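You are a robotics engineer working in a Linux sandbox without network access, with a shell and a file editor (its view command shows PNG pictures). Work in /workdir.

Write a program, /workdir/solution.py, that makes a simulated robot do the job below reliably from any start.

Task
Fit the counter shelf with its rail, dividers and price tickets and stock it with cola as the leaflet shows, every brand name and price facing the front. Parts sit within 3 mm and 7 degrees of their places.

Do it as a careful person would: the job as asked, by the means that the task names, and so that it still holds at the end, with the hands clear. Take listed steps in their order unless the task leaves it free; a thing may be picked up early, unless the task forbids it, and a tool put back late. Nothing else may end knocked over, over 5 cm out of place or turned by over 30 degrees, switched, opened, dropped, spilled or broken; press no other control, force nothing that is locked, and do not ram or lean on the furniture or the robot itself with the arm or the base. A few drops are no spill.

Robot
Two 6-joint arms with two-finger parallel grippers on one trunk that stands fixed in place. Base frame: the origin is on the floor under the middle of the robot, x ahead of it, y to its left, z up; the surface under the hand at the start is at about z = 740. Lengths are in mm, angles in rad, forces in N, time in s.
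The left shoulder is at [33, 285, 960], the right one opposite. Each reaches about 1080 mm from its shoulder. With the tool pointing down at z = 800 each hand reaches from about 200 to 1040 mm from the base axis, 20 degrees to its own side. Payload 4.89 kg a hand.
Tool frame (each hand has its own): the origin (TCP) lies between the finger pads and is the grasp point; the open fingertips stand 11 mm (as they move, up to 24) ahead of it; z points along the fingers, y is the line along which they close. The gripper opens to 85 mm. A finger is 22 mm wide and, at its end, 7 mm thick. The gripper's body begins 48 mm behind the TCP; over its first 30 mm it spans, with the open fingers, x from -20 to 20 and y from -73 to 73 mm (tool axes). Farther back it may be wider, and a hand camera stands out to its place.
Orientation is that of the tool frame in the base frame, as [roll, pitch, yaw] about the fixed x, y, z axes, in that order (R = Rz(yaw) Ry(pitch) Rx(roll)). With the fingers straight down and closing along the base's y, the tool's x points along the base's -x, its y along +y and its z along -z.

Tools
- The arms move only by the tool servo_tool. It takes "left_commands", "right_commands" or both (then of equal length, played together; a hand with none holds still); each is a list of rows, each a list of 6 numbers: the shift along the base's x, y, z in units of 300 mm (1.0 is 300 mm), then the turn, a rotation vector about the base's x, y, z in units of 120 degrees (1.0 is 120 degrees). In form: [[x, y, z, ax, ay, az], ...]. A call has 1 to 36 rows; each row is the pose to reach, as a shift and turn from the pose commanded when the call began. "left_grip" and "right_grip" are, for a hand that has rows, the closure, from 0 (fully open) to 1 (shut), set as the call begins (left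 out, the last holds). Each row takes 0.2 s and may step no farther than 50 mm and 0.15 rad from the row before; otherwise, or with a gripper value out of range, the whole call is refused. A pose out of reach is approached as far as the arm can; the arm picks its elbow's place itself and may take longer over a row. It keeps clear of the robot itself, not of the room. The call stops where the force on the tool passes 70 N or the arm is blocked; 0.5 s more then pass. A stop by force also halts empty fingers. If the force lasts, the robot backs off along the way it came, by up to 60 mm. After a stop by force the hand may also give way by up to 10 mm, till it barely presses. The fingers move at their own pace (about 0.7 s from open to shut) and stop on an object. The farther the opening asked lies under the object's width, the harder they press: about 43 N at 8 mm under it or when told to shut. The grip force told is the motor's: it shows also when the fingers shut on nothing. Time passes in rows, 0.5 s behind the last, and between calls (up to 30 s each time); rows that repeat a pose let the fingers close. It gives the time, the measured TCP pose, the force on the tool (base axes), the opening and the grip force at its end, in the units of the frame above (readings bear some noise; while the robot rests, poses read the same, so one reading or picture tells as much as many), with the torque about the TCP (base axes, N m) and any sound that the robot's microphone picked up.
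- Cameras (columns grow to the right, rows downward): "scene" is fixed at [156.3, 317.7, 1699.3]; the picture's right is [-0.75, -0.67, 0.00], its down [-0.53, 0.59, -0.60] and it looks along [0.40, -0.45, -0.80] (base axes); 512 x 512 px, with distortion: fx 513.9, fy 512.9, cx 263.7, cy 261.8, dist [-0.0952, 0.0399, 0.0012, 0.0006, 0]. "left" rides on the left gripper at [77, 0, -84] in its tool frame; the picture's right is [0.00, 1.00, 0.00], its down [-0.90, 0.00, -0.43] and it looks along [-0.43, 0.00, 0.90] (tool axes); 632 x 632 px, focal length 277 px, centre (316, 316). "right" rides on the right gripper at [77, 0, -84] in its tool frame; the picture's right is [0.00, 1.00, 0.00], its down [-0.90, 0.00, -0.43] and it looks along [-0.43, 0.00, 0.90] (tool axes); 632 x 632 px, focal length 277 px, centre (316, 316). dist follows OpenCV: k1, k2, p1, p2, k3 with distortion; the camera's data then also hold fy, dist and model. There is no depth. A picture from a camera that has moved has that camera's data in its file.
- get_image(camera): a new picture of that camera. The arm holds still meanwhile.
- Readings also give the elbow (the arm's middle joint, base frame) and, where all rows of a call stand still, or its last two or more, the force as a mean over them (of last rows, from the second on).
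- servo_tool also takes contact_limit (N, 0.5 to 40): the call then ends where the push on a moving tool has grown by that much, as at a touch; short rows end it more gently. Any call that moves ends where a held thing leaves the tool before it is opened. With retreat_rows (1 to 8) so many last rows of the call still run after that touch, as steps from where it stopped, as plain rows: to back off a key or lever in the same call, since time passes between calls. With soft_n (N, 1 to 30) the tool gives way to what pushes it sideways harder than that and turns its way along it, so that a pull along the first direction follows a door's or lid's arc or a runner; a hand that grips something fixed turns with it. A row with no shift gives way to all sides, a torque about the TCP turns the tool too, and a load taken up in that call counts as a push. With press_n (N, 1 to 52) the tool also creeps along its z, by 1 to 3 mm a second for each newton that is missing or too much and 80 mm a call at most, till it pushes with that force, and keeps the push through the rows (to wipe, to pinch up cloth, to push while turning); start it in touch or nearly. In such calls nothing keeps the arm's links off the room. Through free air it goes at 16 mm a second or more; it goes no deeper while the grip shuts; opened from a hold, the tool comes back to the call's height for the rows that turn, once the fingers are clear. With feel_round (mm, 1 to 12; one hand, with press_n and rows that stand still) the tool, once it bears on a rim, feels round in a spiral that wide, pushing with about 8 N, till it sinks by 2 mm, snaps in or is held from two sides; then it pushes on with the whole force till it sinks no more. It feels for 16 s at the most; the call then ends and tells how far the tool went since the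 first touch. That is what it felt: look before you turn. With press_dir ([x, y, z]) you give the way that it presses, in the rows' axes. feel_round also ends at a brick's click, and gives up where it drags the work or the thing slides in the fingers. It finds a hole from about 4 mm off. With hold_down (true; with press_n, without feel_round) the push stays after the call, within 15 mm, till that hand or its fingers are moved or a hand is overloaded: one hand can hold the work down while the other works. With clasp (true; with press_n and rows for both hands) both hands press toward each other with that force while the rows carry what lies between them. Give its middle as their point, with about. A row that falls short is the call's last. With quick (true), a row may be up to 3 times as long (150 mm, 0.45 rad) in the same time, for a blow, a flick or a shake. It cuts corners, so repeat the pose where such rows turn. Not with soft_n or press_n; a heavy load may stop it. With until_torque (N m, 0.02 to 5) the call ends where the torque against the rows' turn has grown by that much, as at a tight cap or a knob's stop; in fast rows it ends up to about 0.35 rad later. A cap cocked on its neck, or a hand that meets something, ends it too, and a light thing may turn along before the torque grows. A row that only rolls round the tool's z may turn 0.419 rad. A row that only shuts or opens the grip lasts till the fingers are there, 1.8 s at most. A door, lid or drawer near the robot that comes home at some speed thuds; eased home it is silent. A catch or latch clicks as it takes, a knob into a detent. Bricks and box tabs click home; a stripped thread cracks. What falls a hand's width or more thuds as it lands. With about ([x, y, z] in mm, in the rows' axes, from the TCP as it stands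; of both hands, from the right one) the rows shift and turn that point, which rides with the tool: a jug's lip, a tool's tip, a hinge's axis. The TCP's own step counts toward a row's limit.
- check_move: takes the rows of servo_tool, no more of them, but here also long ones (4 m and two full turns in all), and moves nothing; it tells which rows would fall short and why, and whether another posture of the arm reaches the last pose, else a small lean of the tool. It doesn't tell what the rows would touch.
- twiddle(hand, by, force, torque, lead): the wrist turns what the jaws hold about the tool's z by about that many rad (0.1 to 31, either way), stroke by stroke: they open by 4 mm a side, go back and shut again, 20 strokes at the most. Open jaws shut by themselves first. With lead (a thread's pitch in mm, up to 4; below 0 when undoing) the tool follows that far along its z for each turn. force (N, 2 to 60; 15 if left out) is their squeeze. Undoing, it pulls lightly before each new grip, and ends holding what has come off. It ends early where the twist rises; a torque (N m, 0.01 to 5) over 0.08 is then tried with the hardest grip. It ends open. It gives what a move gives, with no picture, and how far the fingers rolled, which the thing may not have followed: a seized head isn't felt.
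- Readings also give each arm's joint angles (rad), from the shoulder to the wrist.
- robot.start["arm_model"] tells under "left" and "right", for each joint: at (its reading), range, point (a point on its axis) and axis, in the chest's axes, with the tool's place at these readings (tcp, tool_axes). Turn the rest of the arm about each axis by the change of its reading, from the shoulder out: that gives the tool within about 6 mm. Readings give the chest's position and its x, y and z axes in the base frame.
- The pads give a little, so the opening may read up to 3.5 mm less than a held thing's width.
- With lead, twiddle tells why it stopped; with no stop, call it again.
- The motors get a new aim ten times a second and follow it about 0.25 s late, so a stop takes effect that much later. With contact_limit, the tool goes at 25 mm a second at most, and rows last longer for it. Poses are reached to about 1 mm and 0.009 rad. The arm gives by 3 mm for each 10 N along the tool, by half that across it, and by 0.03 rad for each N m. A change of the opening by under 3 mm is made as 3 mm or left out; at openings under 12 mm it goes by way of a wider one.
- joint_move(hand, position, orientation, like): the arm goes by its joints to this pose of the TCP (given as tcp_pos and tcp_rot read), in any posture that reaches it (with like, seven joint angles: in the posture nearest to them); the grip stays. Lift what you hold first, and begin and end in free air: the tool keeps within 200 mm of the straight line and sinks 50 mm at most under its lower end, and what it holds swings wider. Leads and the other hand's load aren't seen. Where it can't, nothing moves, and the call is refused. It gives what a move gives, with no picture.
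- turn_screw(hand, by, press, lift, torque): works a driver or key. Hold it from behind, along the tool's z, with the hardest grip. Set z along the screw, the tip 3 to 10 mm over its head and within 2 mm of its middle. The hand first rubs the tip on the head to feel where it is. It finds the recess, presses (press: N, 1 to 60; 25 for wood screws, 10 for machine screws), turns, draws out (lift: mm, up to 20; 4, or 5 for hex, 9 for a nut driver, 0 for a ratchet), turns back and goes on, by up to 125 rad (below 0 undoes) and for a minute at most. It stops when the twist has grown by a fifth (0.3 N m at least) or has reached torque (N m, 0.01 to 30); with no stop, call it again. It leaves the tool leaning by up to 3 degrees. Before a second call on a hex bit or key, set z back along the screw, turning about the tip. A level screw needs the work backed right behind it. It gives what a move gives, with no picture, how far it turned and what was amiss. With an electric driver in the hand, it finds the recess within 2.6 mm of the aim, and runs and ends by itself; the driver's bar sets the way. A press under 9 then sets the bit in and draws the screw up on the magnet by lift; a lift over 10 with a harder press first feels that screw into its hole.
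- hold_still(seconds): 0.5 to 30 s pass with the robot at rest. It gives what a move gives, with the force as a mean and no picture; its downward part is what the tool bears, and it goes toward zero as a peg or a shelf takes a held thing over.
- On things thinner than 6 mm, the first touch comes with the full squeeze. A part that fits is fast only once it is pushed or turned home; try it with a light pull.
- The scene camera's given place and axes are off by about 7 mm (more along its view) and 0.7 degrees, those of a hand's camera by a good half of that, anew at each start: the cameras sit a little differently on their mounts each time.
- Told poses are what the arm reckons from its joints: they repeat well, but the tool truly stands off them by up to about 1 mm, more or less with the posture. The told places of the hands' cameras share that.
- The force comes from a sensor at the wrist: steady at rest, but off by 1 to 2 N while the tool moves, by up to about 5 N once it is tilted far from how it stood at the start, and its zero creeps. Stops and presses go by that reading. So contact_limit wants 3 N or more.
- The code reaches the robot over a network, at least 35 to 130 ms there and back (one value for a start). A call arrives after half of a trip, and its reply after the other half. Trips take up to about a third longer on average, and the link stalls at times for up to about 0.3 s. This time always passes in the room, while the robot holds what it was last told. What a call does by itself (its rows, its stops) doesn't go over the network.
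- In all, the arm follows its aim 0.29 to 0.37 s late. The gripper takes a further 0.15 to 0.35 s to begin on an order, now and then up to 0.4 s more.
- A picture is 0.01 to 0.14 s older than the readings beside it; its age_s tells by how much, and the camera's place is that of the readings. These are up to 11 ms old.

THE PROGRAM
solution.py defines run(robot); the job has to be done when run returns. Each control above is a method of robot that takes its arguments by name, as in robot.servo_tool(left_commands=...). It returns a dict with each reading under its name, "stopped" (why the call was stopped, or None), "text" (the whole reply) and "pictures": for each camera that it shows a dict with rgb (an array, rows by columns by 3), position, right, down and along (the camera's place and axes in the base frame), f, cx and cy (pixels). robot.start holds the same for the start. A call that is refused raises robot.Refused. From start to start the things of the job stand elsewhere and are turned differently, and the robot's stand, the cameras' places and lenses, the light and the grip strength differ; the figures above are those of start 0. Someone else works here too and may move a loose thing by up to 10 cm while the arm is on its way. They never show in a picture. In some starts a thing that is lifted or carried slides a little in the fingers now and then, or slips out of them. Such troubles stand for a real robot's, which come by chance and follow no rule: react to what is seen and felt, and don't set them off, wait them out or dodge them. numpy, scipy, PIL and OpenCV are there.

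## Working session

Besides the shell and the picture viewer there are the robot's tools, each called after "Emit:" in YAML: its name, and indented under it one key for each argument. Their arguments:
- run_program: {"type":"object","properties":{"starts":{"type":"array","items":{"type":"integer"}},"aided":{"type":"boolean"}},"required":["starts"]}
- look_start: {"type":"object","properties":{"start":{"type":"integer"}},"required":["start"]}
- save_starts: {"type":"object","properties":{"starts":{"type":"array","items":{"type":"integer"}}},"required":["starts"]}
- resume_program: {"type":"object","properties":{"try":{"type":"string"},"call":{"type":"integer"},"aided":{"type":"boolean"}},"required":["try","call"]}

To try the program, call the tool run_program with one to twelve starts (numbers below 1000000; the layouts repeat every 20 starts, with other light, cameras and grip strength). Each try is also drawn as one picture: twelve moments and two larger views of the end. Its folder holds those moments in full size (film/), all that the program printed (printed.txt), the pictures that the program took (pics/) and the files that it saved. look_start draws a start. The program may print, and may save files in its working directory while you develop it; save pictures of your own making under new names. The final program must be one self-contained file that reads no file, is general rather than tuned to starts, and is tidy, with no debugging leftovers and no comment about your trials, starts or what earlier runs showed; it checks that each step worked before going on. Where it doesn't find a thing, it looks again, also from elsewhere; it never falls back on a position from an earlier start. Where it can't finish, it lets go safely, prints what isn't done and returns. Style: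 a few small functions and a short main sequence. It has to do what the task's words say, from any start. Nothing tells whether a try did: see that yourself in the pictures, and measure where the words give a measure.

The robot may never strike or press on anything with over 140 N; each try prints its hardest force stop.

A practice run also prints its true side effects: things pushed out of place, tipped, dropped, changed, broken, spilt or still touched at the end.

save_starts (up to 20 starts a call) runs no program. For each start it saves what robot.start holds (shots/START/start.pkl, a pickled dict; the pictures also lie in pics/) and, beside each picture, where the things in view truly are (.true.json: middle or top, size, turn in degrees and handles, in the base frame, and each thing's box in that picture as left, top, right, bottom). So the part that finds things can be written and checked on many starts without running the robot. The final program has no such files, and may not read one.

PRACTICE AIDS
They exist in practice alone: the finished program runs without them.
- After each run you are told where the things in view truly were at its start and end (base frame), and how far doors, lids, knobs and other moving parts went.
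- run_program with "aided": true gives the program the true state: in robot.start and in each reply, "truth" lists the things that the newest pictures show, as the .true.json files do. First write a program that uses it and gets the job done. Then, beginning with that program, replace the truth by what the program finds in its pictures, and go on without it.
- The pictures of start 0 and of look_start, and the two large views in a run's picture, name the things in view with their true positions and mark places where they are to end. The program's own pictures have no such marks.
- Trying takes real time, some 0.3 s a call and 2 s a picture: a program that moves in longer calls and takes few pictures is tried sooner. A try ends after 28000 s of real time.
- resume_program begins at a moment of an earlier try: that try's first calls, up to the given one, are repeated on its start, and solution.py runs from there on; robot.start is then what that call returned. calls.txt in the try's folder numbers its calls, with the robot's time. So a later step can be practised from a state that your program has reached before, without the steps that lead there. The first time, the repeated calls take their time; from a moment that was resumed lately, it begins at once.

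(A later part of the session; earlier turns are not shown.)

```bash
           for bend, foot, slant in ((0, -16, 0.4), (7, 1.5, -0.4))]]


class Thing:
    def __init__(self, shape, pose, kind=None):
        self.shape, self.pose, self.kind = shape, pose, kind
        self.front_known = kind is None or kind.label is None
E
cat > dev/p3_vision.py <<'E'


# ---------------------------------------------------------------- seeing
# A tint is log(red / green) + j log(blue / green); a hue is its angle, span and least strength.

TABLE_TINT = 0.26 - 0.32j
HUES = {RED: (-12, 22, 0.55), YELLOW: (-78, 14, 0.7), GREEN: (-120, 25, 0.35), BLUE: (125, 26, 0.25), PURPLE: (58, 38, 0.22)}
STANDING, LOOSE = np.array([10, 10, 0.01, 0.001, 0.001, 5]), np.array([10, 10, 10, 5, 5, 5])


def hidden(eye, points, things):
    """Which points lie behind one of the things."""
    behind = np.zeros(len(points), bool)
    for thing in things:
        start = apply(inv(thing.pose), eye[None])
        rays = (apply(inv(thing.pose), points) - start)[:, None] + 1e-9
        a, b = (thing.shape.low - 1.5 - start) / rays, (thing.shape.high + 1.5 - start) / rays
        enter, leave = np.minimum(a, b).max(-1), np.maximum(a, b).min(-1)
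        behind |= ((0 < enter) & (enter < leave) & (enter < 1)).any(-1)
    return behind


def facing(eye, poses, points, normals):
    """The cosines at which a model's surface points are seen."""
    return dot(unit(apply(inv(poses), eye[None]) - points), normals)


class View:
    """A hand camera's picture, sorted into colours, with the place it was taken from."""

    def __init__(self, picture, arm, robot_parts):
        axes = np.array([picture[name] for name in ("right", "down", "along")]).T
        self.arm, self.told = arm, frame(picture["position"], turn_of(axes))
        self.focal, self.centre = picture["f"], np.array([picture["cx"], picture["cy"]]) - 0.5
        self.rgb = cv2.GaussianBlur(picture["rgb"].astype(np.float32), (0, 0), 0.7)
        self.robot_parts = robot_parts
        cells = np.stack(np.meshgrid(*[np.arange(2, n, 4) for n in self.rgb.shape[1::-1]]), -1)
        free = ~hidden(self.eye, self.rays(cells.reshape(-1, 2), 1000), robot_parts[:1]).reshape(cells.shape[:2])
        self.colours = (self.sort_colours() * np.pad(free[1:-1, 1:-1], 1).repeat(4, 0).repeat(4, 1)).astype(np.uint16)

    def sort_colours(self):
        log = np.log(self.rgb + 8)
        tint, light = log[..., 0] - log[..., 1] + 1j * (log[..., 2] - log[..., 1]), log.mean(-1)
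        if self.arm.cast is None:
            table = tint[abs(tint - (0.2 - 0.2j)) < 0.25]
            self.arm.cast = np.median(table.real) + 1j * np.median(table.imag) - TABLE_TINT
        tint = tint - self.arm.cast
        masks = {colour: (abs(np.angle(tint * np.exp(-1j * np.radians(hue)), deg=True)) < span) & (abs(tint) > strength)
                 for colour, (hue, span, strength) in HUES.items()}
        masks[BROWN] = abs(tint - TABLE_TINT) < 0.12
        level = np.median(light[masks[BROWN]] if masks[BROWN].any() else light)
        masks[PALE] = (abs(tint) < 0.27) & (light > level - 0.5)
        masks[DARK] = (light < level - 0.5) & ~masks[PURPLE]
        return ANY + sum(colour * mask for colour, mask in masks.items())

    @property
    def eye(self):
        return origin(self.told @ self.arm.mount)

    def rays(self, pixels, depth):
        return apply(self.told @ self.arm.mount, np.c_[(pixels - self.centre) / self.focal, np.ones(len(pixels))] * depth)

    def project(self, points, nudge=np.eye(4)):
        camera = self.told @ self.arm.mount @ nudge
        seen = (points - origin(camera)) @ camera[:3, :3]
        return seen[..., :2] / np.maximum(seen[..., 2:], 1) * self.focal + self.centre

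    def shows(self, colours, pixels):
        """Whether pixels have the colours, and whether they show more than the camera's own hand."""
        cell = np.rint(pixels).astype(int)
        bits = self.colours[cell[..., 1].clip(0, len(self.rgb) - 1), cell[..., 0].clip(0, self.rgb.shape[1] - 1)]
        return (bits & colours) > 0, bits > 0

    def sees(self, points, others):
        return self.shows(ANY, self.project(points))[0] & ~hidden(self.eye, points, self.robot_parts[1:] + others)


def count_marks(shape, poses, views, others=None):
    """For each pose, how many surface points show their colour, and how many should."""
    marks, points = shape.marks, apply(poses, shape.marks.point)
    right = due = 0
    for view in views:
        value, seen = view.shows(marks.colour, view.project(points))
        seen &= facing(view.eye, poses, marks.point, marks.normal) > 0.25
        if others is not None:
            seen &= view.sees(points, others)
        right, due = right + (value & seen).sum(-1), due + seen.sum(-1)
    return right, due


def match(shape, poses, views, others=None):
    right, due = count_marks(shape, poses, views, others)
    return right / (due + 10)


def find_edges(view, colours, pixels, outward, reach):
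    """How far out, in pixels, each colour really ends; NaN where it has no edge within reach."""
    offsets = np.arange(-reach - 2, reach + 2.1, 0.5)
    lines = (pixels[:, None] + outward[:, None] * offsets[:, None]).astype(np.float32)
    profile, inside = cv2.remap(view.rgb, lines, None, cv2.INTER_LINEAR), view.shows(colours[:, None], lines)[0]
    slope = length(profile[:, 2:] - profile[:, :-2])
    before, here, after = slope[:, 2:-4], slope[:, 3:-3], slope[:, 4:-2]
    score = np.sqrt(here) * inside[:, :-8] * (1 - 0.7 * inside[:, 8:]) * ((here >= before) & (here > after) & (here > 5))
    best = (score * np.exp(-0.5 * (offsets[4:-4] / reach) ** 2)).argmax(1)
    score, before, here, after = (a[np.arange(len(best)), best] for a in (score, before, here, after))
    return np.where(score > 0, offsets[4 + best] + 0.25 * (after - before) / (2 * here - before - after + 1e-9), np.nan)


def trace(shape, pose, view, others, reach, nudge):
    """The outline points that a view should show, the pixels where they are, and the outward directions."""
    own, beyond = (facing(view.eye, pose, shape.edges.point, n) for n in (shape.edges.normal, shape.edges.beyond))
    edges = select(shape.edges, (own > shape.edges.limit) & (beyond <= shape.edges.limit))
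    edges = select(edges, view.sees(apply(pose, edges.point), others))
    pixels, onward = (view.project(apply(pose, p), nudge) for p in (edges.point, edges.point + edges.along))
    outward = unit(onward - pixels)[:, ::-1] * [-1, 1]
    if len(pixels):
        pixels = pixels + outward * find_edges(view, edges.colour, pixels, outward, reach)[:, None]
    return edges.point, pixels, outward


def fit(shape, pose, views, others, freedom, reach=8, arms=()):
    """Moves a shape till its outline lies on the pictures' edges; gives the pose and the share that does.

    freedom is the error expected along and about the shape's axes. The camera mounts of arms are
    solved for as well.
    """
    scale = np.r_[freedom, [4, 4, 4, 0.4, 0.4, 0.4] * len(arms)]
    guess = np.zeros(len(scale))

    def unpack(values):
        moved, *nudges = frame(*(values * scale).reshape(-1, 2, 3).swapaxes(0, 1))
        return pose @ moved, [nudges[arms.index(v.arm)] if arms else np.eye(4) for v in views]

    def misses(values):
        moved, nudges = unpack(values)
        return np.concatenate([dot(view.project(apply(moved, points), nudge) - pixels, outward)
                               for view, nudge, (points, pixels, outward) in zip(views, nudges, traces)])

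    for reach in (reach, reach, max(3, reach // 2), 3, 2):
        moved, nudges = unpack(guess)
        traces = [trace(shape, moved, view, others, reach, nudge) for view, nudge in zip(views, nudges)]
        base, miss = guess, misses(guess)
        slopes = np.nan_to_num([(misses(guess + step) - miss) / 0.01 for step in 0.01 * np.eye(len(scale))])
        miss = np.nan_to_num(miss)
        for _ in range(6):
            weighted = slopes / (1 + ((miss + (guess - base) @ slopes) * 4 / reach) ** 2) / 2
            guess = np.linalg.solve(weighted @ slopes.T + np.eye(len(scale)), weighted @ (base @ slopes - miss))
    support = (abs(misses(guess)) < 1).sum() / (len(miss) + 10)
    moved, nudges = unpack(guess)
    for arm, nudge in {view.arm: nudge for view, nudge in zip(views, nudges)}.items():
        arm.mount = arm.mount @ nudge
    return moved, support


def climb(shape, poses, views, tilting):
    """Jiggles rough poses into ones whose colours match better."""
    wobble = np.r_[1, 1, 1, np.array([tilting, tilting, 1]) * 70 / shape.half.max()]
    for size in np.geomspace(14, 1.5, 10 + 8 * tilting):
        steps = RANDOM.normal(size=(len(poses), 16, 6)) * wobble * size * RANDOM.integers(2, size=(len(poses), 16, 6))
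        steps[:, 0] = 0
        tries = frame(origin(poses)[:, None] + steps[..., :3], steps[..., 3:]) @ frame(-origin(poses))[:, None] @ poses[:, None]
        poses = tries[np.arange(len(tries)), match(shape, tries, views).argmax(1)]
    return poses


def best_apart(shape, poses, views, most):
    """The best matching poses that lie well apart."""
    kept, rest = [], poses[np.argsort(-match(shape, poses, views))]
    while len(rest) and len(kept) < most:
        kept.append(rest[0])
        rest = rest[length(origin(rest) - origin(rest[0])) > 12 + 0.4 * shape.half.min()]
    return np.array(kept)


def within(points, low, high):
    return ((points > low) & (points < high)).all(-1)


def colour_cloud(colour, views, others, area):
    """Points over an area of the table that have this colour from most sides and belong to no known thing."""
    points = [np.zeros((0, 3))]
    for view in views:
        rays = view.rays(np.argwhere(view.colours & colour)[:, ::-1], 1) - view.eye
        ends = view.eye + rays * (TABLE - view.eye[2]) / np.minimum(rays[:, 2:], -1e-3)
        ends = ends[within(ends[:, :2], *area)]
        if len(ends):
            points.append(view.eye + (RANDOM.choice(ends, 4000) - view.eye) * RANDOM.uniform(0.4, 1, (4000, 1)))
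    points = np.concatenate(points)
    value, seen = np.sum([view.shows(colour, view.project(points)) for view in views], 0)
    points = points[(value > np.maximum(1, 0.3 * seen)) & (points[:, 2] < TABLE + 260)]
    for thing in others:
        points = points[~within(apply(inv(thing.pose), points)[:, None], thing.shape.low - 3, thing.shape.high + 3).any(-1)]
    return points


def search(shape, views, others, area, turns, tilting=False):
    """Rough poses of a shape that start from the given orientations, the best first."""
    colour = shape.edges.colour[0]
    cloud = colour_cloud(colour, views, others, area)
    if not len(cloud):
        return []
    marks = RANDOM.choice(shape.marks.point[shape.marks.colour == colour], len(turns))
    poses = best_apart(shape, frame(RANDOM.choice(cloud, len(turns))) @ turns @ frame(-marks), views, 40)
    return list(best_apart(shape, climb(shape, poses, views, tilting), views, 12))


def table_area(views):
    """The corners of the table top."""
    grid = np.stack(np.meshgrid(np.arange(100, 1400, 10), np.arange(-1000, 1000, 10), TABLE), -1)[:, :, 0]
    brown, seen = np.sum([view.shows(BROWN, view.project(grid)) for view in views], 0)
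    bare = cv2.morphologyEx((brown > 0.4 * seen).astype(np.uint8), cv2.MORPH_OPEN, np.ones((9, 9)))
    if not bare.any():
        raise Trouble("the table is not in view")
    return np.percentile(grid[bare > 0][:, :2], [0.2, 99.8], axis=0)


def read_label(pose, shift, views, others):
    """The spin that brings a product's front onto its brand name, and by how much it beats any other."""
    angle, height = np.meshgrid(np.arange(-180.0, 180), np.arange(-21.0, 21, 2))
    pattern = 0 * angle
    for left, right, foot, top, slant, brightness in LABEL:
        upright = angle - slant * (height - foot)
        pattern[(left < upright) & (upright < right) & (foot < height) & (height < top)] = brightness
    pattern = cv2.GaussianBlur(pattern, (0, 0), 2, sigmaY=0.7)
    patterns = np.array([np.roll(pattern, turn, 1)[:, ::2].ravel() for turn in range(360)])
    normals = -spin(angle[:, ::2].ravel())[:, :3, 0]
    local = 26.3 * normals + (height[:, ::2].reshape(-1, 1) + shift) * UP
    odds, points = np.zeros(360), apply(pose, local)
    for view in views:
        cosine = facing(view.eye, pose, local, normals)
        seen = cosine > 0.2
        seen[seen] = view.sees(points[seen], others)
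        if seen.sum() > 200:
            red = cv2.remap(view.rgb, view.project(points[None, seen]).astype(np.float32), None, cv2.INTER_LINEAR)[0, :, 0]
            shading = np.linalg.qr(np.c_[cosine[seen] ** 0, cosine[seen]])[0]
            rows = np.vstack([red, patterns[:, seen]])
            rows = unit(rows - rows @ shading @ shading.T)
            detail = cosine[seen].sum() * (200 / max(200, length(view.eye - origin(pose)))) ** 2
            odds -= detail / 20 * np.log(1 - (rows[1:] @ rows[0]).clip(0, 0.95) ** 2)
    best = odds.argmax()
    return best, odds[best] - np.roll(odds, -best)[20:-20].max()
E
cat > dev/p4_arm.py <<'E'


# ---------------------------------------------------------------- moving

Posture = namedtuple("Posture", "balls roll reached")


class Arm:
    def __init__(self, robot, name):
        self.robot, self.name, self.side = robot, name, 1 if name == "left" else -1
        self.base = np.add(robot.start["chest position"], robot.start["arm_model"][name]["point"][0])
        self.rest = frame((470, 450 * self.side, 1130)) @ DOWN
        self.mount, self.cast = np.eye(4), None
        self.held = self.grasp = None
        self.note(robot.start)
        self.aim = self.pose

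    def note(self, reply):
        position, angles, self.opening, force = (reply[f"{self.name}_{key}"] for key in ("tcp_pos", "tcp_rot", "grip_width", "contact_force"))
        self.pose, self.force = frame(position, Rotation.from_euler("xyz", angles).as_rotvec(degrees=True)), np.array(force)
        if self.held:
            self.held.pose = self.pose @ inv(self.grasp.pose)

    def posture(self, poses):
        """For tool poses: balls along the arm's links, the wrist's roll, and whether the arm gets there."""
        x, y, z = (poses[..., :3, k] for k in range(3))
        wrist = origin(poses) - 242 * z
        out = wrist - self.base
        radius = length(out[..., :2]).clip(135)
        heading = np.arctan2(out[..., 1], out[..., 0]) + self.side * np.arcsin(134 / radius)
        across = np.stack([-np.sin(heading), np.cos(heading), 0 * heading], -1)
        ahead = unit(np.cross(z, across))
        span = out - 100 * ahead + 134 * self.side * across
        stretch = length(span)[..., None].clip(40, 817)
        along = (425 ** 2 - 392 ** 2 + stretch ** 2) / (2 * stretch)
        elbow = self.base + along * unit(span) + np.sqrt(425 ** 2 - along ** 2) * np.cross(unit(span), across)
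        joints = [wrist + 100 * z, wrist, wrist - 100 * ahead, self.base + span, elbow, elbow - 134 * self.side * across]
        centres = np.concatenate([np.linspace(a, b, 7 if b is elbow else 3, axis=-2)[..., 1:, :] for a, b in zip(joints, joints[1:])], -2)
        radii = np.broadcast_to(np.array([42, 54, 45, 54, 45, 54, 44, 44, 44, 44, 48, 68, 62, 70])[:, None], centres[..., :1].shape)
        roll = np.degrees(np.arctan2(dot(y, ahead), -dot(x, ahead)))
        reached = (stretch[..., 0] < 808) & (radius > 230) & (abs(roll) < 168) & (abs(dot(z, across)) < 0.9) & (z[..., 2] < -0.4)
        return Posture(np.concatenate([centres, radii], -1), roll, reached)

    def balls(self, poses, opening):
        hand = np.tile(gripper(round(opening)).balls, poses.shape[:-2] + (1, 1))
        hand[..., :3] = apply(poses, hand[..., :3])
        return np.concatenate([hand, self.posture(poses).balls], -2)

    def parts(self):
        """The hand and the arm as things that block the view."""
        centres, radii = np.hsplit(self.posture(self.pose).balls, [3])
        return [Thing(gripper(round(self.opening)), self.pose), Thing(Bulk(centres - radii, centres + radii, None), np.eye(4))]

    def line(self, start, end, step):
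        """Poses on the straight way to end, with the wrist rolling the way round that it can."""
        roll = self.posture(end).roll - self.posture(start).roll
        swing = turn_of(inv(start) @ end @ spin(-roll))
        count = int(max(length(origin(end - start)), 4 * (abs(roll) + length(swing))) / step) + 1
        share = np.linspace(0, 1, count + 1)[1:]
        return frame(np.outer(share, origin(end - start))) @ start @ spin(share, swing) @ spin(share * roll)

    def servo(self, poses, **options):
        """Runs through poses; tells whether a touch ended the move."""
        rows = np.c_[origin(poses - self.aim) / 300, turn_of(poses @ inv(self.aim)) / 120]
        reply = self.robot.servo_tool(**{f"{self.name}_commands": rows.tolist()}, **options)
        self.note(reply)
        off, turned = length(origin(self.pose - poses[-1])), length(turn_of(inv(self.pose) @ poses[-1]))
        self.aim = poses[-1] if turned < 1 else self.pose
        if reply["stopped"] or off > 1.5:
            self.aim = frame(origin(self.pose - self.aim)) @ self.aim
        if self.held and self.opening < 0.6 * self.grasp.width:
            name, self.held = self.held.kind.name, None
            raise Trouble(f"the {name} slipped out")
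        if reply["stopped"] and "contact_limit" in options:
            return True
        if reply["stopped"] or off > 6 or turned > 3:
            raise Trouble(f"the {self.name} arm did not get there: {reply['stopped']}")
        return False

    def move(self, end, step=30, **options):
        poses = self.line(self.aim, end, step)
        return any(self.servo(poses[k:k + 20], **options) for k in range(0, len(poses), 20))

    def follow(self, way):
        for pose in way:
            if not np.allclose(pose, self.aim, atol=0.01):
                self.move(pose, 30 if self.held else 32)

    def stay(self, **options):
        self.servo(np.array([self.aim] * 3), **options)

    def open(self, opening):
        self.held = None
        self.stay(**{f"{self.name}_grip": float(np.clip(1 - opening / 85.3, 0, 1))})

    def close(self, thing, grasp):
        self.open(grasp.width - grasp.squeeze)
        if not -min(4, 0.4 * grasp.width) < self.opening - grasp.width < 4:
            raise Trouble(f"the fingers missed the {thing.kind.name}")
        self.held, self.grasp = thing, grasp._replace(pose=inv(thing.pose) @ self.pose)

    def creep(self, end, limit=6):
        """Goes on gently till the tool is at end or stays blocked; gives the distance left."""
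        for _ in range(3):
            if not self.move(end, 3, contact_limit=limit) or length(origin(end - self.pose)) < 5:
                break
        return length(origin(end - self.pose))

    def feel(self, direction):
        """Steps sideways by the millimetre till the held thing meets a wall."""
        self.stay()
        before = self.force
        for _ in range(9):
            self.aim, start = self.aim, frame(direction) @ self.aim
            self.servo(np.array([start] * 3))
            if (before - self.force) @ direction > 2:
                return
        raise Trouble(f"the {self.held.kind.name} met no wall")


def backed(tool, distance=70):
    return tool @ frame(-distance * UP)


def raised(pose, height):
    return frame(max(0, height - pose[2, 3]) * UP) @ pose


class Room:
    """What an arm has to keep clear of: things, the table, the walls round it, and maybe the other arm."""

    def __init__(self, arm, things, area, other=None):
        self.arm, self.area = arm, area
        self.tree = cKDTree(np.concatenate([np.zeros((1, 3))] + [apply(t.pose, t.shape.skin) for t in things]), balanced_tree=False)
        self.other = other.balls(other.pose, other.opening) if other else np.zeros((1, 4))

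    def gaps(self, points, radii=0):
        near = self.tree.query(points, distance_upper_bound=100)[0]
        return (np.minimum(near, points[..., 2] - TABLE) - radii).min(-1)

    def allows(self, poses, opening, margin, load=None):
        if not self.arm.posture(poses).reached.all():
            return False
        balls = self.arm.balls(poses, opening)
        centres, radii = balls[..., :3], balls[..., 3]
        apart = (cdist(centres.reshape(-1, 3), self.other[:, :3]) - self.other[:, 3]).min(1).reshape(radii.shape) - radii
        walls = (self.area[1] + 120 - centres[..., :2]).min(-1) - radii
        return ((np.minimum(apart, walls).min(-1) > 2 * margin).all() and (self.gaps(centres, radii * 1.05) > margin).all()
                and (load is None or (self.gaps(apply(poses, load)) > margin).all()))

    def allows_grip(self, tool, width, margin):
        """Whether the open hand can come in to a tool pose and close there."""
        return self.allows(tool[None], width, 0) and self.allows(self.arm.line(backed(tool), tool, 12), width + spare(width), margin)

    def way(self, start, end, opening, load=None):
        """Corner poses of a free way: up, across, perhaps round something, and down. None if there is none."""
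        lowest = max(start[2, 3], end[2, 3]) if load is not None else 1020
        middle = self.arm.line(start, end, 12)
        for rise, aside in WAYS if load is not None else WAYS + [(-50, (0, 0)), (-100, (0, 0))]:
            high = lowest + rise
            first = raised(start, high) if self.arm.posture(raised(start, high)).reached else frame(25 * UP) @ start
            last = raised(end, high) if self.arm.posture(raised(end, high)).reached else end
            via = [raised(frame((*aside, 0)) @ middle[len(middle) // 2], high)] if any(aside) else []
            corners = [first, *via, last, end]
            poses = np.concatenate([self.arm.line(a, b, 12) for a, b in zip(corners, corners[1:])])
            margin = (0.3 * cdist(origin(poses), origin(np.array([first, end]))).min(1)).clip(3, 18)
            if self.allows(self.arm.line(start, first, 12), opening, -1) and self.allows(poses, opening, margin, load):
                return corners
        return None


WAYS = sorted(product((0, 25, 50, 80, 120), [(0, 0), *((r * np.cos(a), r * np.sin(a)) for r in (80, 170) for a in np.arange(8) * np.pi / 4)]),
              key=lambda way: way[0] + 0.3 * length(way[1]))


def spare(width):
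    """How much wider than a thing the fingers open."""
    return 14 if width < 10 else 18
E
cat > dev/p5_job.py <<'E'


# ---------------------------------------------------------------- the job

Move = namedtuple("Move", "arm thing grasp goal")
CAMERA = np.array([77.0, 0, -84])


def misfit(thing, goal):
    """How far a thing is from a goal pose, as a share of what is allowed."""
    gaps = inv(goal @ thing.kind.symmetries) @ thing.pose
    return max(length(origin(gaps[0])) / 3, length(turn_of(gaps)).min() / 7 if thing.front_known else 1)


class Counter:
    """What is known of the table and the things on it."""

    def __init__(self, robot):
        self.robot, self.arms = robot, [Arm(robot, "left"), Arm(robot, "right")]
        self.area = np.array([[200.0, -750], [1150, 650]])
        self.shelf, self.fixtures, self.things, self.views = None, [], [], []

    def other(self, arm):
        return self.arms[arm is self.arms[0]]

    def besides(self, *skipped):
        return [t for t in [self.shelf, *self.fixtures, *self.things] if t and t not in skipped]

    def room(self, arm, skipped=None, alone=False):
        return Room(arm, self.besides(skipped, arm.held), self.area, None if alone else self.other(arm))

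    def goal(self, place):
        return self.shelf.pose @ frame(place.position)

    def filled(self, place, share=0.7):
        return any(t.kind is place.kind and misfit(t, self.goal(place)) < share for t in self.things)

    def go(self, arm, end):
        """Takes a hand to a pose by a free way, if there is one."""
        load = apply(inv(arm.grasp.pose), arm.held.kind.load) if arm.held else None
        room = self.room(arm)
        way = room.allows(end[None], arm.opening, 3) and room.way(arm.aim, end, arm.opening, load)
        arm.follow(way or [])
        return bool(way)

    def park(self, arm):
        if not np.allclose(arm.aim, arm.rest, atol=3) and not self.go(arm, arm.rest):
            raise Trouble(f"the {arm.name} arm has no way back")

    def look(self, arm):
        picture = self.robot.get_image(camera=arm.name)["pictures"][arm.name]
        return View(picture, arm, arm.parts()[:1] + self.other(arm).parts())


def tour(counter, poses_for):
    """Pictures by each free hand from those of its poses that it gets to."""
    views = []
    for arm in counter.arms:
        if not arm.held:
            views += [counter.look(arm) for pose in poses_for(arm.side) if counter.go(arm, pose)]
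            counter.park(arm)
    return views


def over_table(side):
    return frame(np.array([(430, 330 * side, 1150), (560, 90 * side, 1150), (720, 340 * side, 1150)]) + RANDOM.uniform(-15, 15, 3)) @ DOWN


def over_shelf(shelf, side):
    return shelf.pose @ np.array([frame((-215, 60 * side, 260), (0, -20, 0)), frame((-60, 0, 280)),
                                  frame((-20, 50 * side, 280), (0, 0, 90)), frame((-20, 50 * side, 280), (0, 0, -90))]) @ DOWN


def find_fixture(counter, shape, views):
    """The pose of the shelf or the leaflet, which stand on the table and face the robot."""
    poses = search(shape, views, counter.besides(counter.shelf if shape is SHELF else None), counter.area + [[0, 0], [400, 0]], spin(RANDOM.uniform(-25, 25, 3000)))
    fits = [fit(shape, frame((TABLE - p[2, 3]) * UP) @ p, views, [], STANDING, 12) for p in poses]
    return max(fits, key=lambda f: f[1], default=(None, 0))


def survey(counter):
    """Looks the table over, sets the cameras right on the shelf, and finds every thing."""
    views = tour(counter, over_table)
    counter.area = table_area(views)
    if not (counter.shelf and fit(SHELF, counter.shelf.pose, views, counter.things, STANDING)[1] > 0.5):
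        pose, support = find_fixture(counter, SHELF, views)
        if support < 0.3:
            raise Trouble("the shelf is not in view")
        counter.shelf = Thing(SHELF, pose)
    views += tour(counter, lambda side: over_shelf(counter.shelf, side))
    for reach in (12, 4):
        arms = [] if counter.things else counter.arms
        counter.shelf.pose, support = fit(SHELF, counter.shelf.pose, views, counter.things, STANDING, reach, arms)
    if support < 0.5:
        raise Trouble("the shelf is not where it seemed")
    counter.views = views
    held = [arm.held for arm in counter.arms]
    counter.things = [t for t in counter.things if t in held or measure(counter, t, views)]
    for kind in (COLA_BOTTLE, COLA_CAN, RAIL, DIVIDER, YELLOW_TICKET, GREEN_TICKET):
        find_missing(counter, kind, views)
    find_surroundings(counter, views)


def find_surroundings(counter, views):
    counter.fixtures = [t for t in counter.fixtures if t.shape is RACK]
    rails = [t.pose for t in counter.things if t.kind is RAIL]
    if rails and not counter.fixtures:
        counter.fixtures.append(Thing(RACK, max(rails[0] @ FLIPS[:2], key=lambda p: p[0, 0]) @ frame((-36, 0, -20))))
    pose, support = find_fixture(counter, LEAFLET, views)
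    if support > 0.2:
        counter.fixtures.append(Thing(LEAFLET, pose))


def judge(counter, thing, pose, views):
    """Fits a thing from a rough pose; gives the pose and how well it agrees with the pictures."""
    others = counter.besides(thing)
    pose, support = fit(thing.shape, pose, views, others, LOOSE * [1, 1, 1, 1, 1, not thing.shape.round])
    return pose, support * match(thing.shape, pose, views, others)


def measure(counter, thing, views):
    """Measures a thing near its last pose; tells whether it is there."""
    pose, score = max((judge(counter, thing, p, views) for p in (thing.pose, *climb(thing.shape, thing.pose[None], views, False))),
                      key=lambda f: f[1])
    if score < 0.15:
        return False
    thing.pose = pose
    if thing.kind.label is not None:
        turn, lead = read_label(pose, thing.kind.label, views, counter.besides(thing))
        thing.front_known = lead > 5 or thing.front_known
        thing.pose = pose @ spin(turn * (lead > 5))
    return True


def overlaps(thing, others):
    inside = apply(thing.pose, thing.kind.load * (1 - np.minimum(1, 8 / thing.shape.half)))
    return any(within(apply(inv(t.pose), inside)[:, None], t.shape.low - 1, t.shape.high + 1).any(-1).mean() > 0.2 for t in others)


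def find_missing(counter, kind, views):
    """Searches for the things of a kind that are not known: standing ones first, then fallen ones."""
    wanted = sum(place.kind is kind for place in PLACES)
    for tilts in ([0], [0, 90, 90, 90, 70, 45, 20]):
        missing = wanted - sum(t.kind is kind for t in counter.things)
        if not missing:
            return
        turns = spin(RANDOM.uniform(0, 360, 4000)) @ spin(RANDOM.choice(tilts, 4000), Y if kind is not DIVIDER else X)
        found = [Thing(kind.shape, p, kind) for p in search(kind.shape, views, counter.besides(), counter.area, turns, any(tilts))]
        fits = [(*judge(counter, t, t.pose, views), t) for t in found]
        for thing_pose, score, thing in sorted(fits, key=lambda f: -f[1]):
            thing.pose = thing_pose
            if missing and score > 0.15 and not overlaps(thing, counter.things) and measure(counter, thing, views):
                counter.things.append(thing)
                missing -= 1


def viewpoints(counter, arm, thing, front):
    """Hand poses from which a thing shows well, the best first; front is the side that matters most."""
    bearing, tilt, distance = np.array(list(product(range(0, 360, 15), (30, 15), (210, 280)))).T
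    poses = frame(origin(thing.pose)) @ spin(bearing) @ spin(-tilt, Y) @ DOWN @ frame(np.c_[0.5 * distance - 20, 0 * tilt, -distance])
    poses = poses[arm.posture(poses).reached]
    marks, others = thing.shape.marks, counter.besides(thing) + counter.other(arm).parts()

    def worth(pose):
        eye = apply(pose, CAMERA[None])[0]
        shown = facing(eye, thing.pose, marks.point, marks.normal).clip(0) * ~hidden(eye, apply(thing.pose, marks.point), others)
        sight = eye - origin(thing.pose)
        return shown.sum() * (2 + unit(sight) @ front) / np.sqrt(length(sight))

    return sorted(poses, key=worth, reverse=True)


def watch(counter, arm, thing, front=-X):
    """A picture of a thing by a free hand, from the best place that it gets to."""
    if arm.opening < 80:
        arm.open(85)
    room = counter.room(arm)
    for pose in islice((p for p in viewpoints(counter, arm, thing, front) if room.allows(p[None], 85, 20)), 6):
        if counter.go(arm, pose):
            return [counter.look(arm)]
    return []


def plan(counter, thing, goals, lift):
    """The plainest grasp with which a thing gets to one of the goals, or None."""
    options = []
    holders = [arm for arm in counter.arms if arm.held is thing]
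    for arm in holders or counter.arms:
        grasps = Grasps(*(np.array([v]) for v in arm.grasp)) if holders else thing.kind.grasps
        picks, puts = thing.pose @ grasps.pose, goals[:, None] @ grasps.pose
        start, end = arm.posture(picks), arm.posture(puts)
        lever = length((grasps.pinch @ thing.pose[:3, :3].T)[:, :2])
        cost = (grasps.cost + tilt_of(picks, -1) + tilt_of(puts, -1) + 10 * abs(puts[..., 0, 1]) * thing.shape.round + 4 * puts[..., 0, 0]
                + 0.02 * (abs(start.roll) + abs(end.roll)) + 0.02 * length(origin(picks) - arm.base)
                + 0.03 * length(origin(puts) - arm.base) + RANDOM.uniform(0, 2, puts.shape[:2]))
        room = counter.room(arm, thing, alone=True)
        options += [(cost[g, k], room, select(grasps, k), goals[g], (arm, k))
                    for g, k in np.argwhere(start.reached & end.reached & (lever < 65))]
    blocked, ways_tried = set(), 0
    for _, room, grasp, goal, key in sorted(options, key=lambda option: option[0]):
        margin = 3 if thing.shape.round else 0
        if key in blocked or not (holders or room.allows_grip(thing.pose @ grasp.pose, grasp.width, margin)):
            blocked.add(key)
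        elif room.allows_grip(goal @ grasp.pose, grasp.width, margin):
            if room.way(thing.pose @ grasp.pose, over(goal, lift) @ grasp.pose, grasp.width, apply(inv(grasp.pose), thing.kind.load)):
                return Move(room.arm, thing, grasp, goal)
            ways_tried += 1
            if ways_tried > 12:
                break
    return None


def over(goal, lift):
    """Where a thing waits to be measured before it goes down to a goal."""
    return frame((-12, 0, lift)) @ goal


def notice_changes(counter, view):
    """Raises Trouble if a picture shows that a thing on the table has gone from its spot."""
    for thing in counter.things:
        if not any(thing is arm.held for arm in counter.arms) and length(origin(thing.pose - counter.shelf.pose)[:2]) > 150:
            right, due = count_marks(thing.shape, thing.pose, [view], counter.besides(thing))
            if due > 50 and right < 0.3 * due:
                raise Trouble(f"a {thing.kind.name} has moved")


def take(counter, move):
    """Grips a thing, checking on the way in that it is still there."""
    arm, thing, grasp, _ = move
    counter.park(counter.other(arm))
    arm.open(grasp.width + spare(grasp.width))
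    tool = thing.pose @ grasp.pose
    if not counter.go(arm, backed(tool)):
        raise Trouble(f"no way to the {thing.kind.name}")
    view = counter.look(arm)
    notice_changes(counter, view)
    before = thing.pose
    pose, support = fit(thing.shape, before, [view], counter.besides(thing), STANDING * [0.3, 0.3, 1, 1, 1, 0.2 * (not thing.shape.round)], 12)
    if support < 0.25:
        raise Trouble(f"the {thing.kind.name} has moved")
    thing.pose = pose
    tool = pose @ grasp.pose
    arm.move(backed(tool, 45))
    if arm.creep(tool) > 2:
        raise Trouble(f"the fingers met something at the {thing.kind.name}")
    arm.close(thing, grasp)


def slide_in(arm, goal, wall, lean, height):
    """Lowers a plate between two walls: it feels for one, levels out there and backs off a little."""
    half = arm.held.shape.half
    axis, corner = np.cross(wall, UP), half @ abs(wall) * wall - half[2] * UP
    arm.move(frame(height * UP - 3 * wall + origin(goal), -lean * axis) @ frame(-origin(goal)) @ goal @ arm.grasp.pose, 5)
    arm.feel(wall)
    corner = corner + origin(arm.held.pose)
    arm.move(frame(corner - (1.5 if lean else 1) * wall, lean * axis) @ frame(-corner) @ arm.aim, 2)


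def deliver(counter, move, in_shelf):
    """Carries the held thing over its goal, measures it in the hand, and sets it down."""
    arm, thing, _, goal = move
    kind, helper = thing.kind, counter.other(arm)
    if not counter.go(arm, over(goal, kind.lift if in_shelf else 25) @ arm.grasp.pose):
        raise Trouble(f"no way for the {kind.name}")
    views = watch(counter, helper, thing) + [counter.look(arm)]
    if in_shelf:
        goal = locate_shelf(counter, views) @ goal
    if not measure(counter, thing, views):
        raise Trouble(f"the {kind.name} does not show in the hand")
    arm.grasp = arm.grasp._replace(pose=inv(thing.pose) @ arm.pose)
    if not counter.room(arm).allows_grip(goal @ arm.grasp.pose, arm.grasp.width, -1):
        raise Trouble(f"the {kind.name} sits wrongly in the hand")
    if in_shelf and kind is RAIL:
        slide_in(arm, goal, counter.shelf.pose[:3, 1], 2.5, 41.5)
    elif in_shelf and kind is DIVIDER:
        slide_in(arm, goal, counter.shelf.pose[:3, 0], 0, 54)
    else:
        arm.move(raised(goal @ arm.grasp.pose, arm.aim[2, 3]), 15)
    seat = frame((goal[2, 3] - thing.pose[2, 3] - 3) * UP) @ arm.aim
    if arm.creep(seat) > 6:
        arm.move(frame(30 * UP) @ arm.aim, 10)
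        raise Trouble(f"the {kind.name} does not go down")
    arm.open(arm.opening + spare(arm.opening))
    arm.move(backed(arm.aim), 20)
    views = [counter.look(helper), counter.look(arm)]
    counter.park(helper)
    if in_shelf:
        locate_shelf(counter, views)
    if not measure(counter, thing, views):
        raise Trouble(f"the {kind.name} is not where it was put")


def locate_shelf(counter, views):
    """Measures the shelf anew and gives the shift since the last time."""
    before = counter.shelf.pose
    counter.shelf.pose, support = fit(SHELF, before, views, counter.things, STANDING * 0.3)
    if support < 0.4:
        counter.shelf.pose = before
        raise Trouble("the shelf has moved")
    return counter.shelf.pose @ inv(before)


def free_spots(counter, thing):
    """Upright poses for a thing on bare parts of the table within easy reach."""
    low, high = counter.area
    grid = np.array(list(product(np.arange(low[0] + 80, 750, 30), np.arange(low[1] + 150, high[1] - 150, 30), [TABLE + 15])))
    gaps = counter.room(counter.arms[0], thing).tree.query(grid)[0].clip(0, 140)
    best = grid[np.argsort(0.2 * length(grid - origin(thing.pose)) - gaps)[:12]]
    return (frame(best + (thing.shape.half[2] - 15) * UP)[:, None] @ spin(np.arange(0, 360, 30))).reshape(-1, 4, 4)


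def advance(counter, place):
    """Brings a thing to a place, or at least to where it can be gripped for that."""
    goal = counter.goal(place)
    things = [arm.held for arm in counter.arms if arm.held] or sorted(
        (t for t in counter.things if t.kind is place.kind
         and not any(p is not place and length(origin(counter.goal(p) - t.pose)) < 10 for p in PLACES)),
        key=lambda t: length(origin(t.pose - goal)))
    if not things:
        raise Trouble(f"no {place.kind.name} in view")
    for in_shelf, thing in product((True, False), things):
        if not thing.front_known:
            examine(counter, thing)
        move = plan(counter, thing, goal @ thing.kind.symmetries, thing.kind.lift) if in_shelf else plan(counter, thing, free_spots(counter, thing), 25)
        if move:
            if not move.arm.held:
                take(counter, move)
            return deliver(counter, move, in_shelf)
    raise Trouble(f"no {place.kind.name} can be gripped")


def examine(counter, thing):
    """Looks at a thing from several sides."""
    arm = counter.arms[int(thing.pose[1, 3] < 0)]
    counter.park(counter.other(arm))
    views = [view for side in spin([180, 60, -60])[:, :3, 0] for view in watch(counter, arm, thing, 1.9 * side)]
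    if not (views and measure(counter, thing, views)):
        raise Trouble(f"the {thing.kind.name} has moved")


def withdraw(counter):
    for arm in counter.arms:
        if not arm.held:
            if arm.aim[2, 3] < 1000:
                arm.open(min(85, arm.opening + 16))
                arm.move(backed(arm.aim, 50), 15)
    for arm in counter.arms:
        if not arm.held:
            counter.park(arm)
            arm.open(85)


def run(robot):
    counter = Counter(robot)
    troubled = True
    for place in PLACES:
        for attempt in range(6):
            try:
                if troubled:
                    withdraw(counter)
                    survey(counter)
                    troubled = False
                if counter.filled(place):
                    break
                advance(counter, place)
            except Trouble as trouble:
                print(trouble)
                troubled = True
    withdraw(counter)
E
```

```text
(no output)
```

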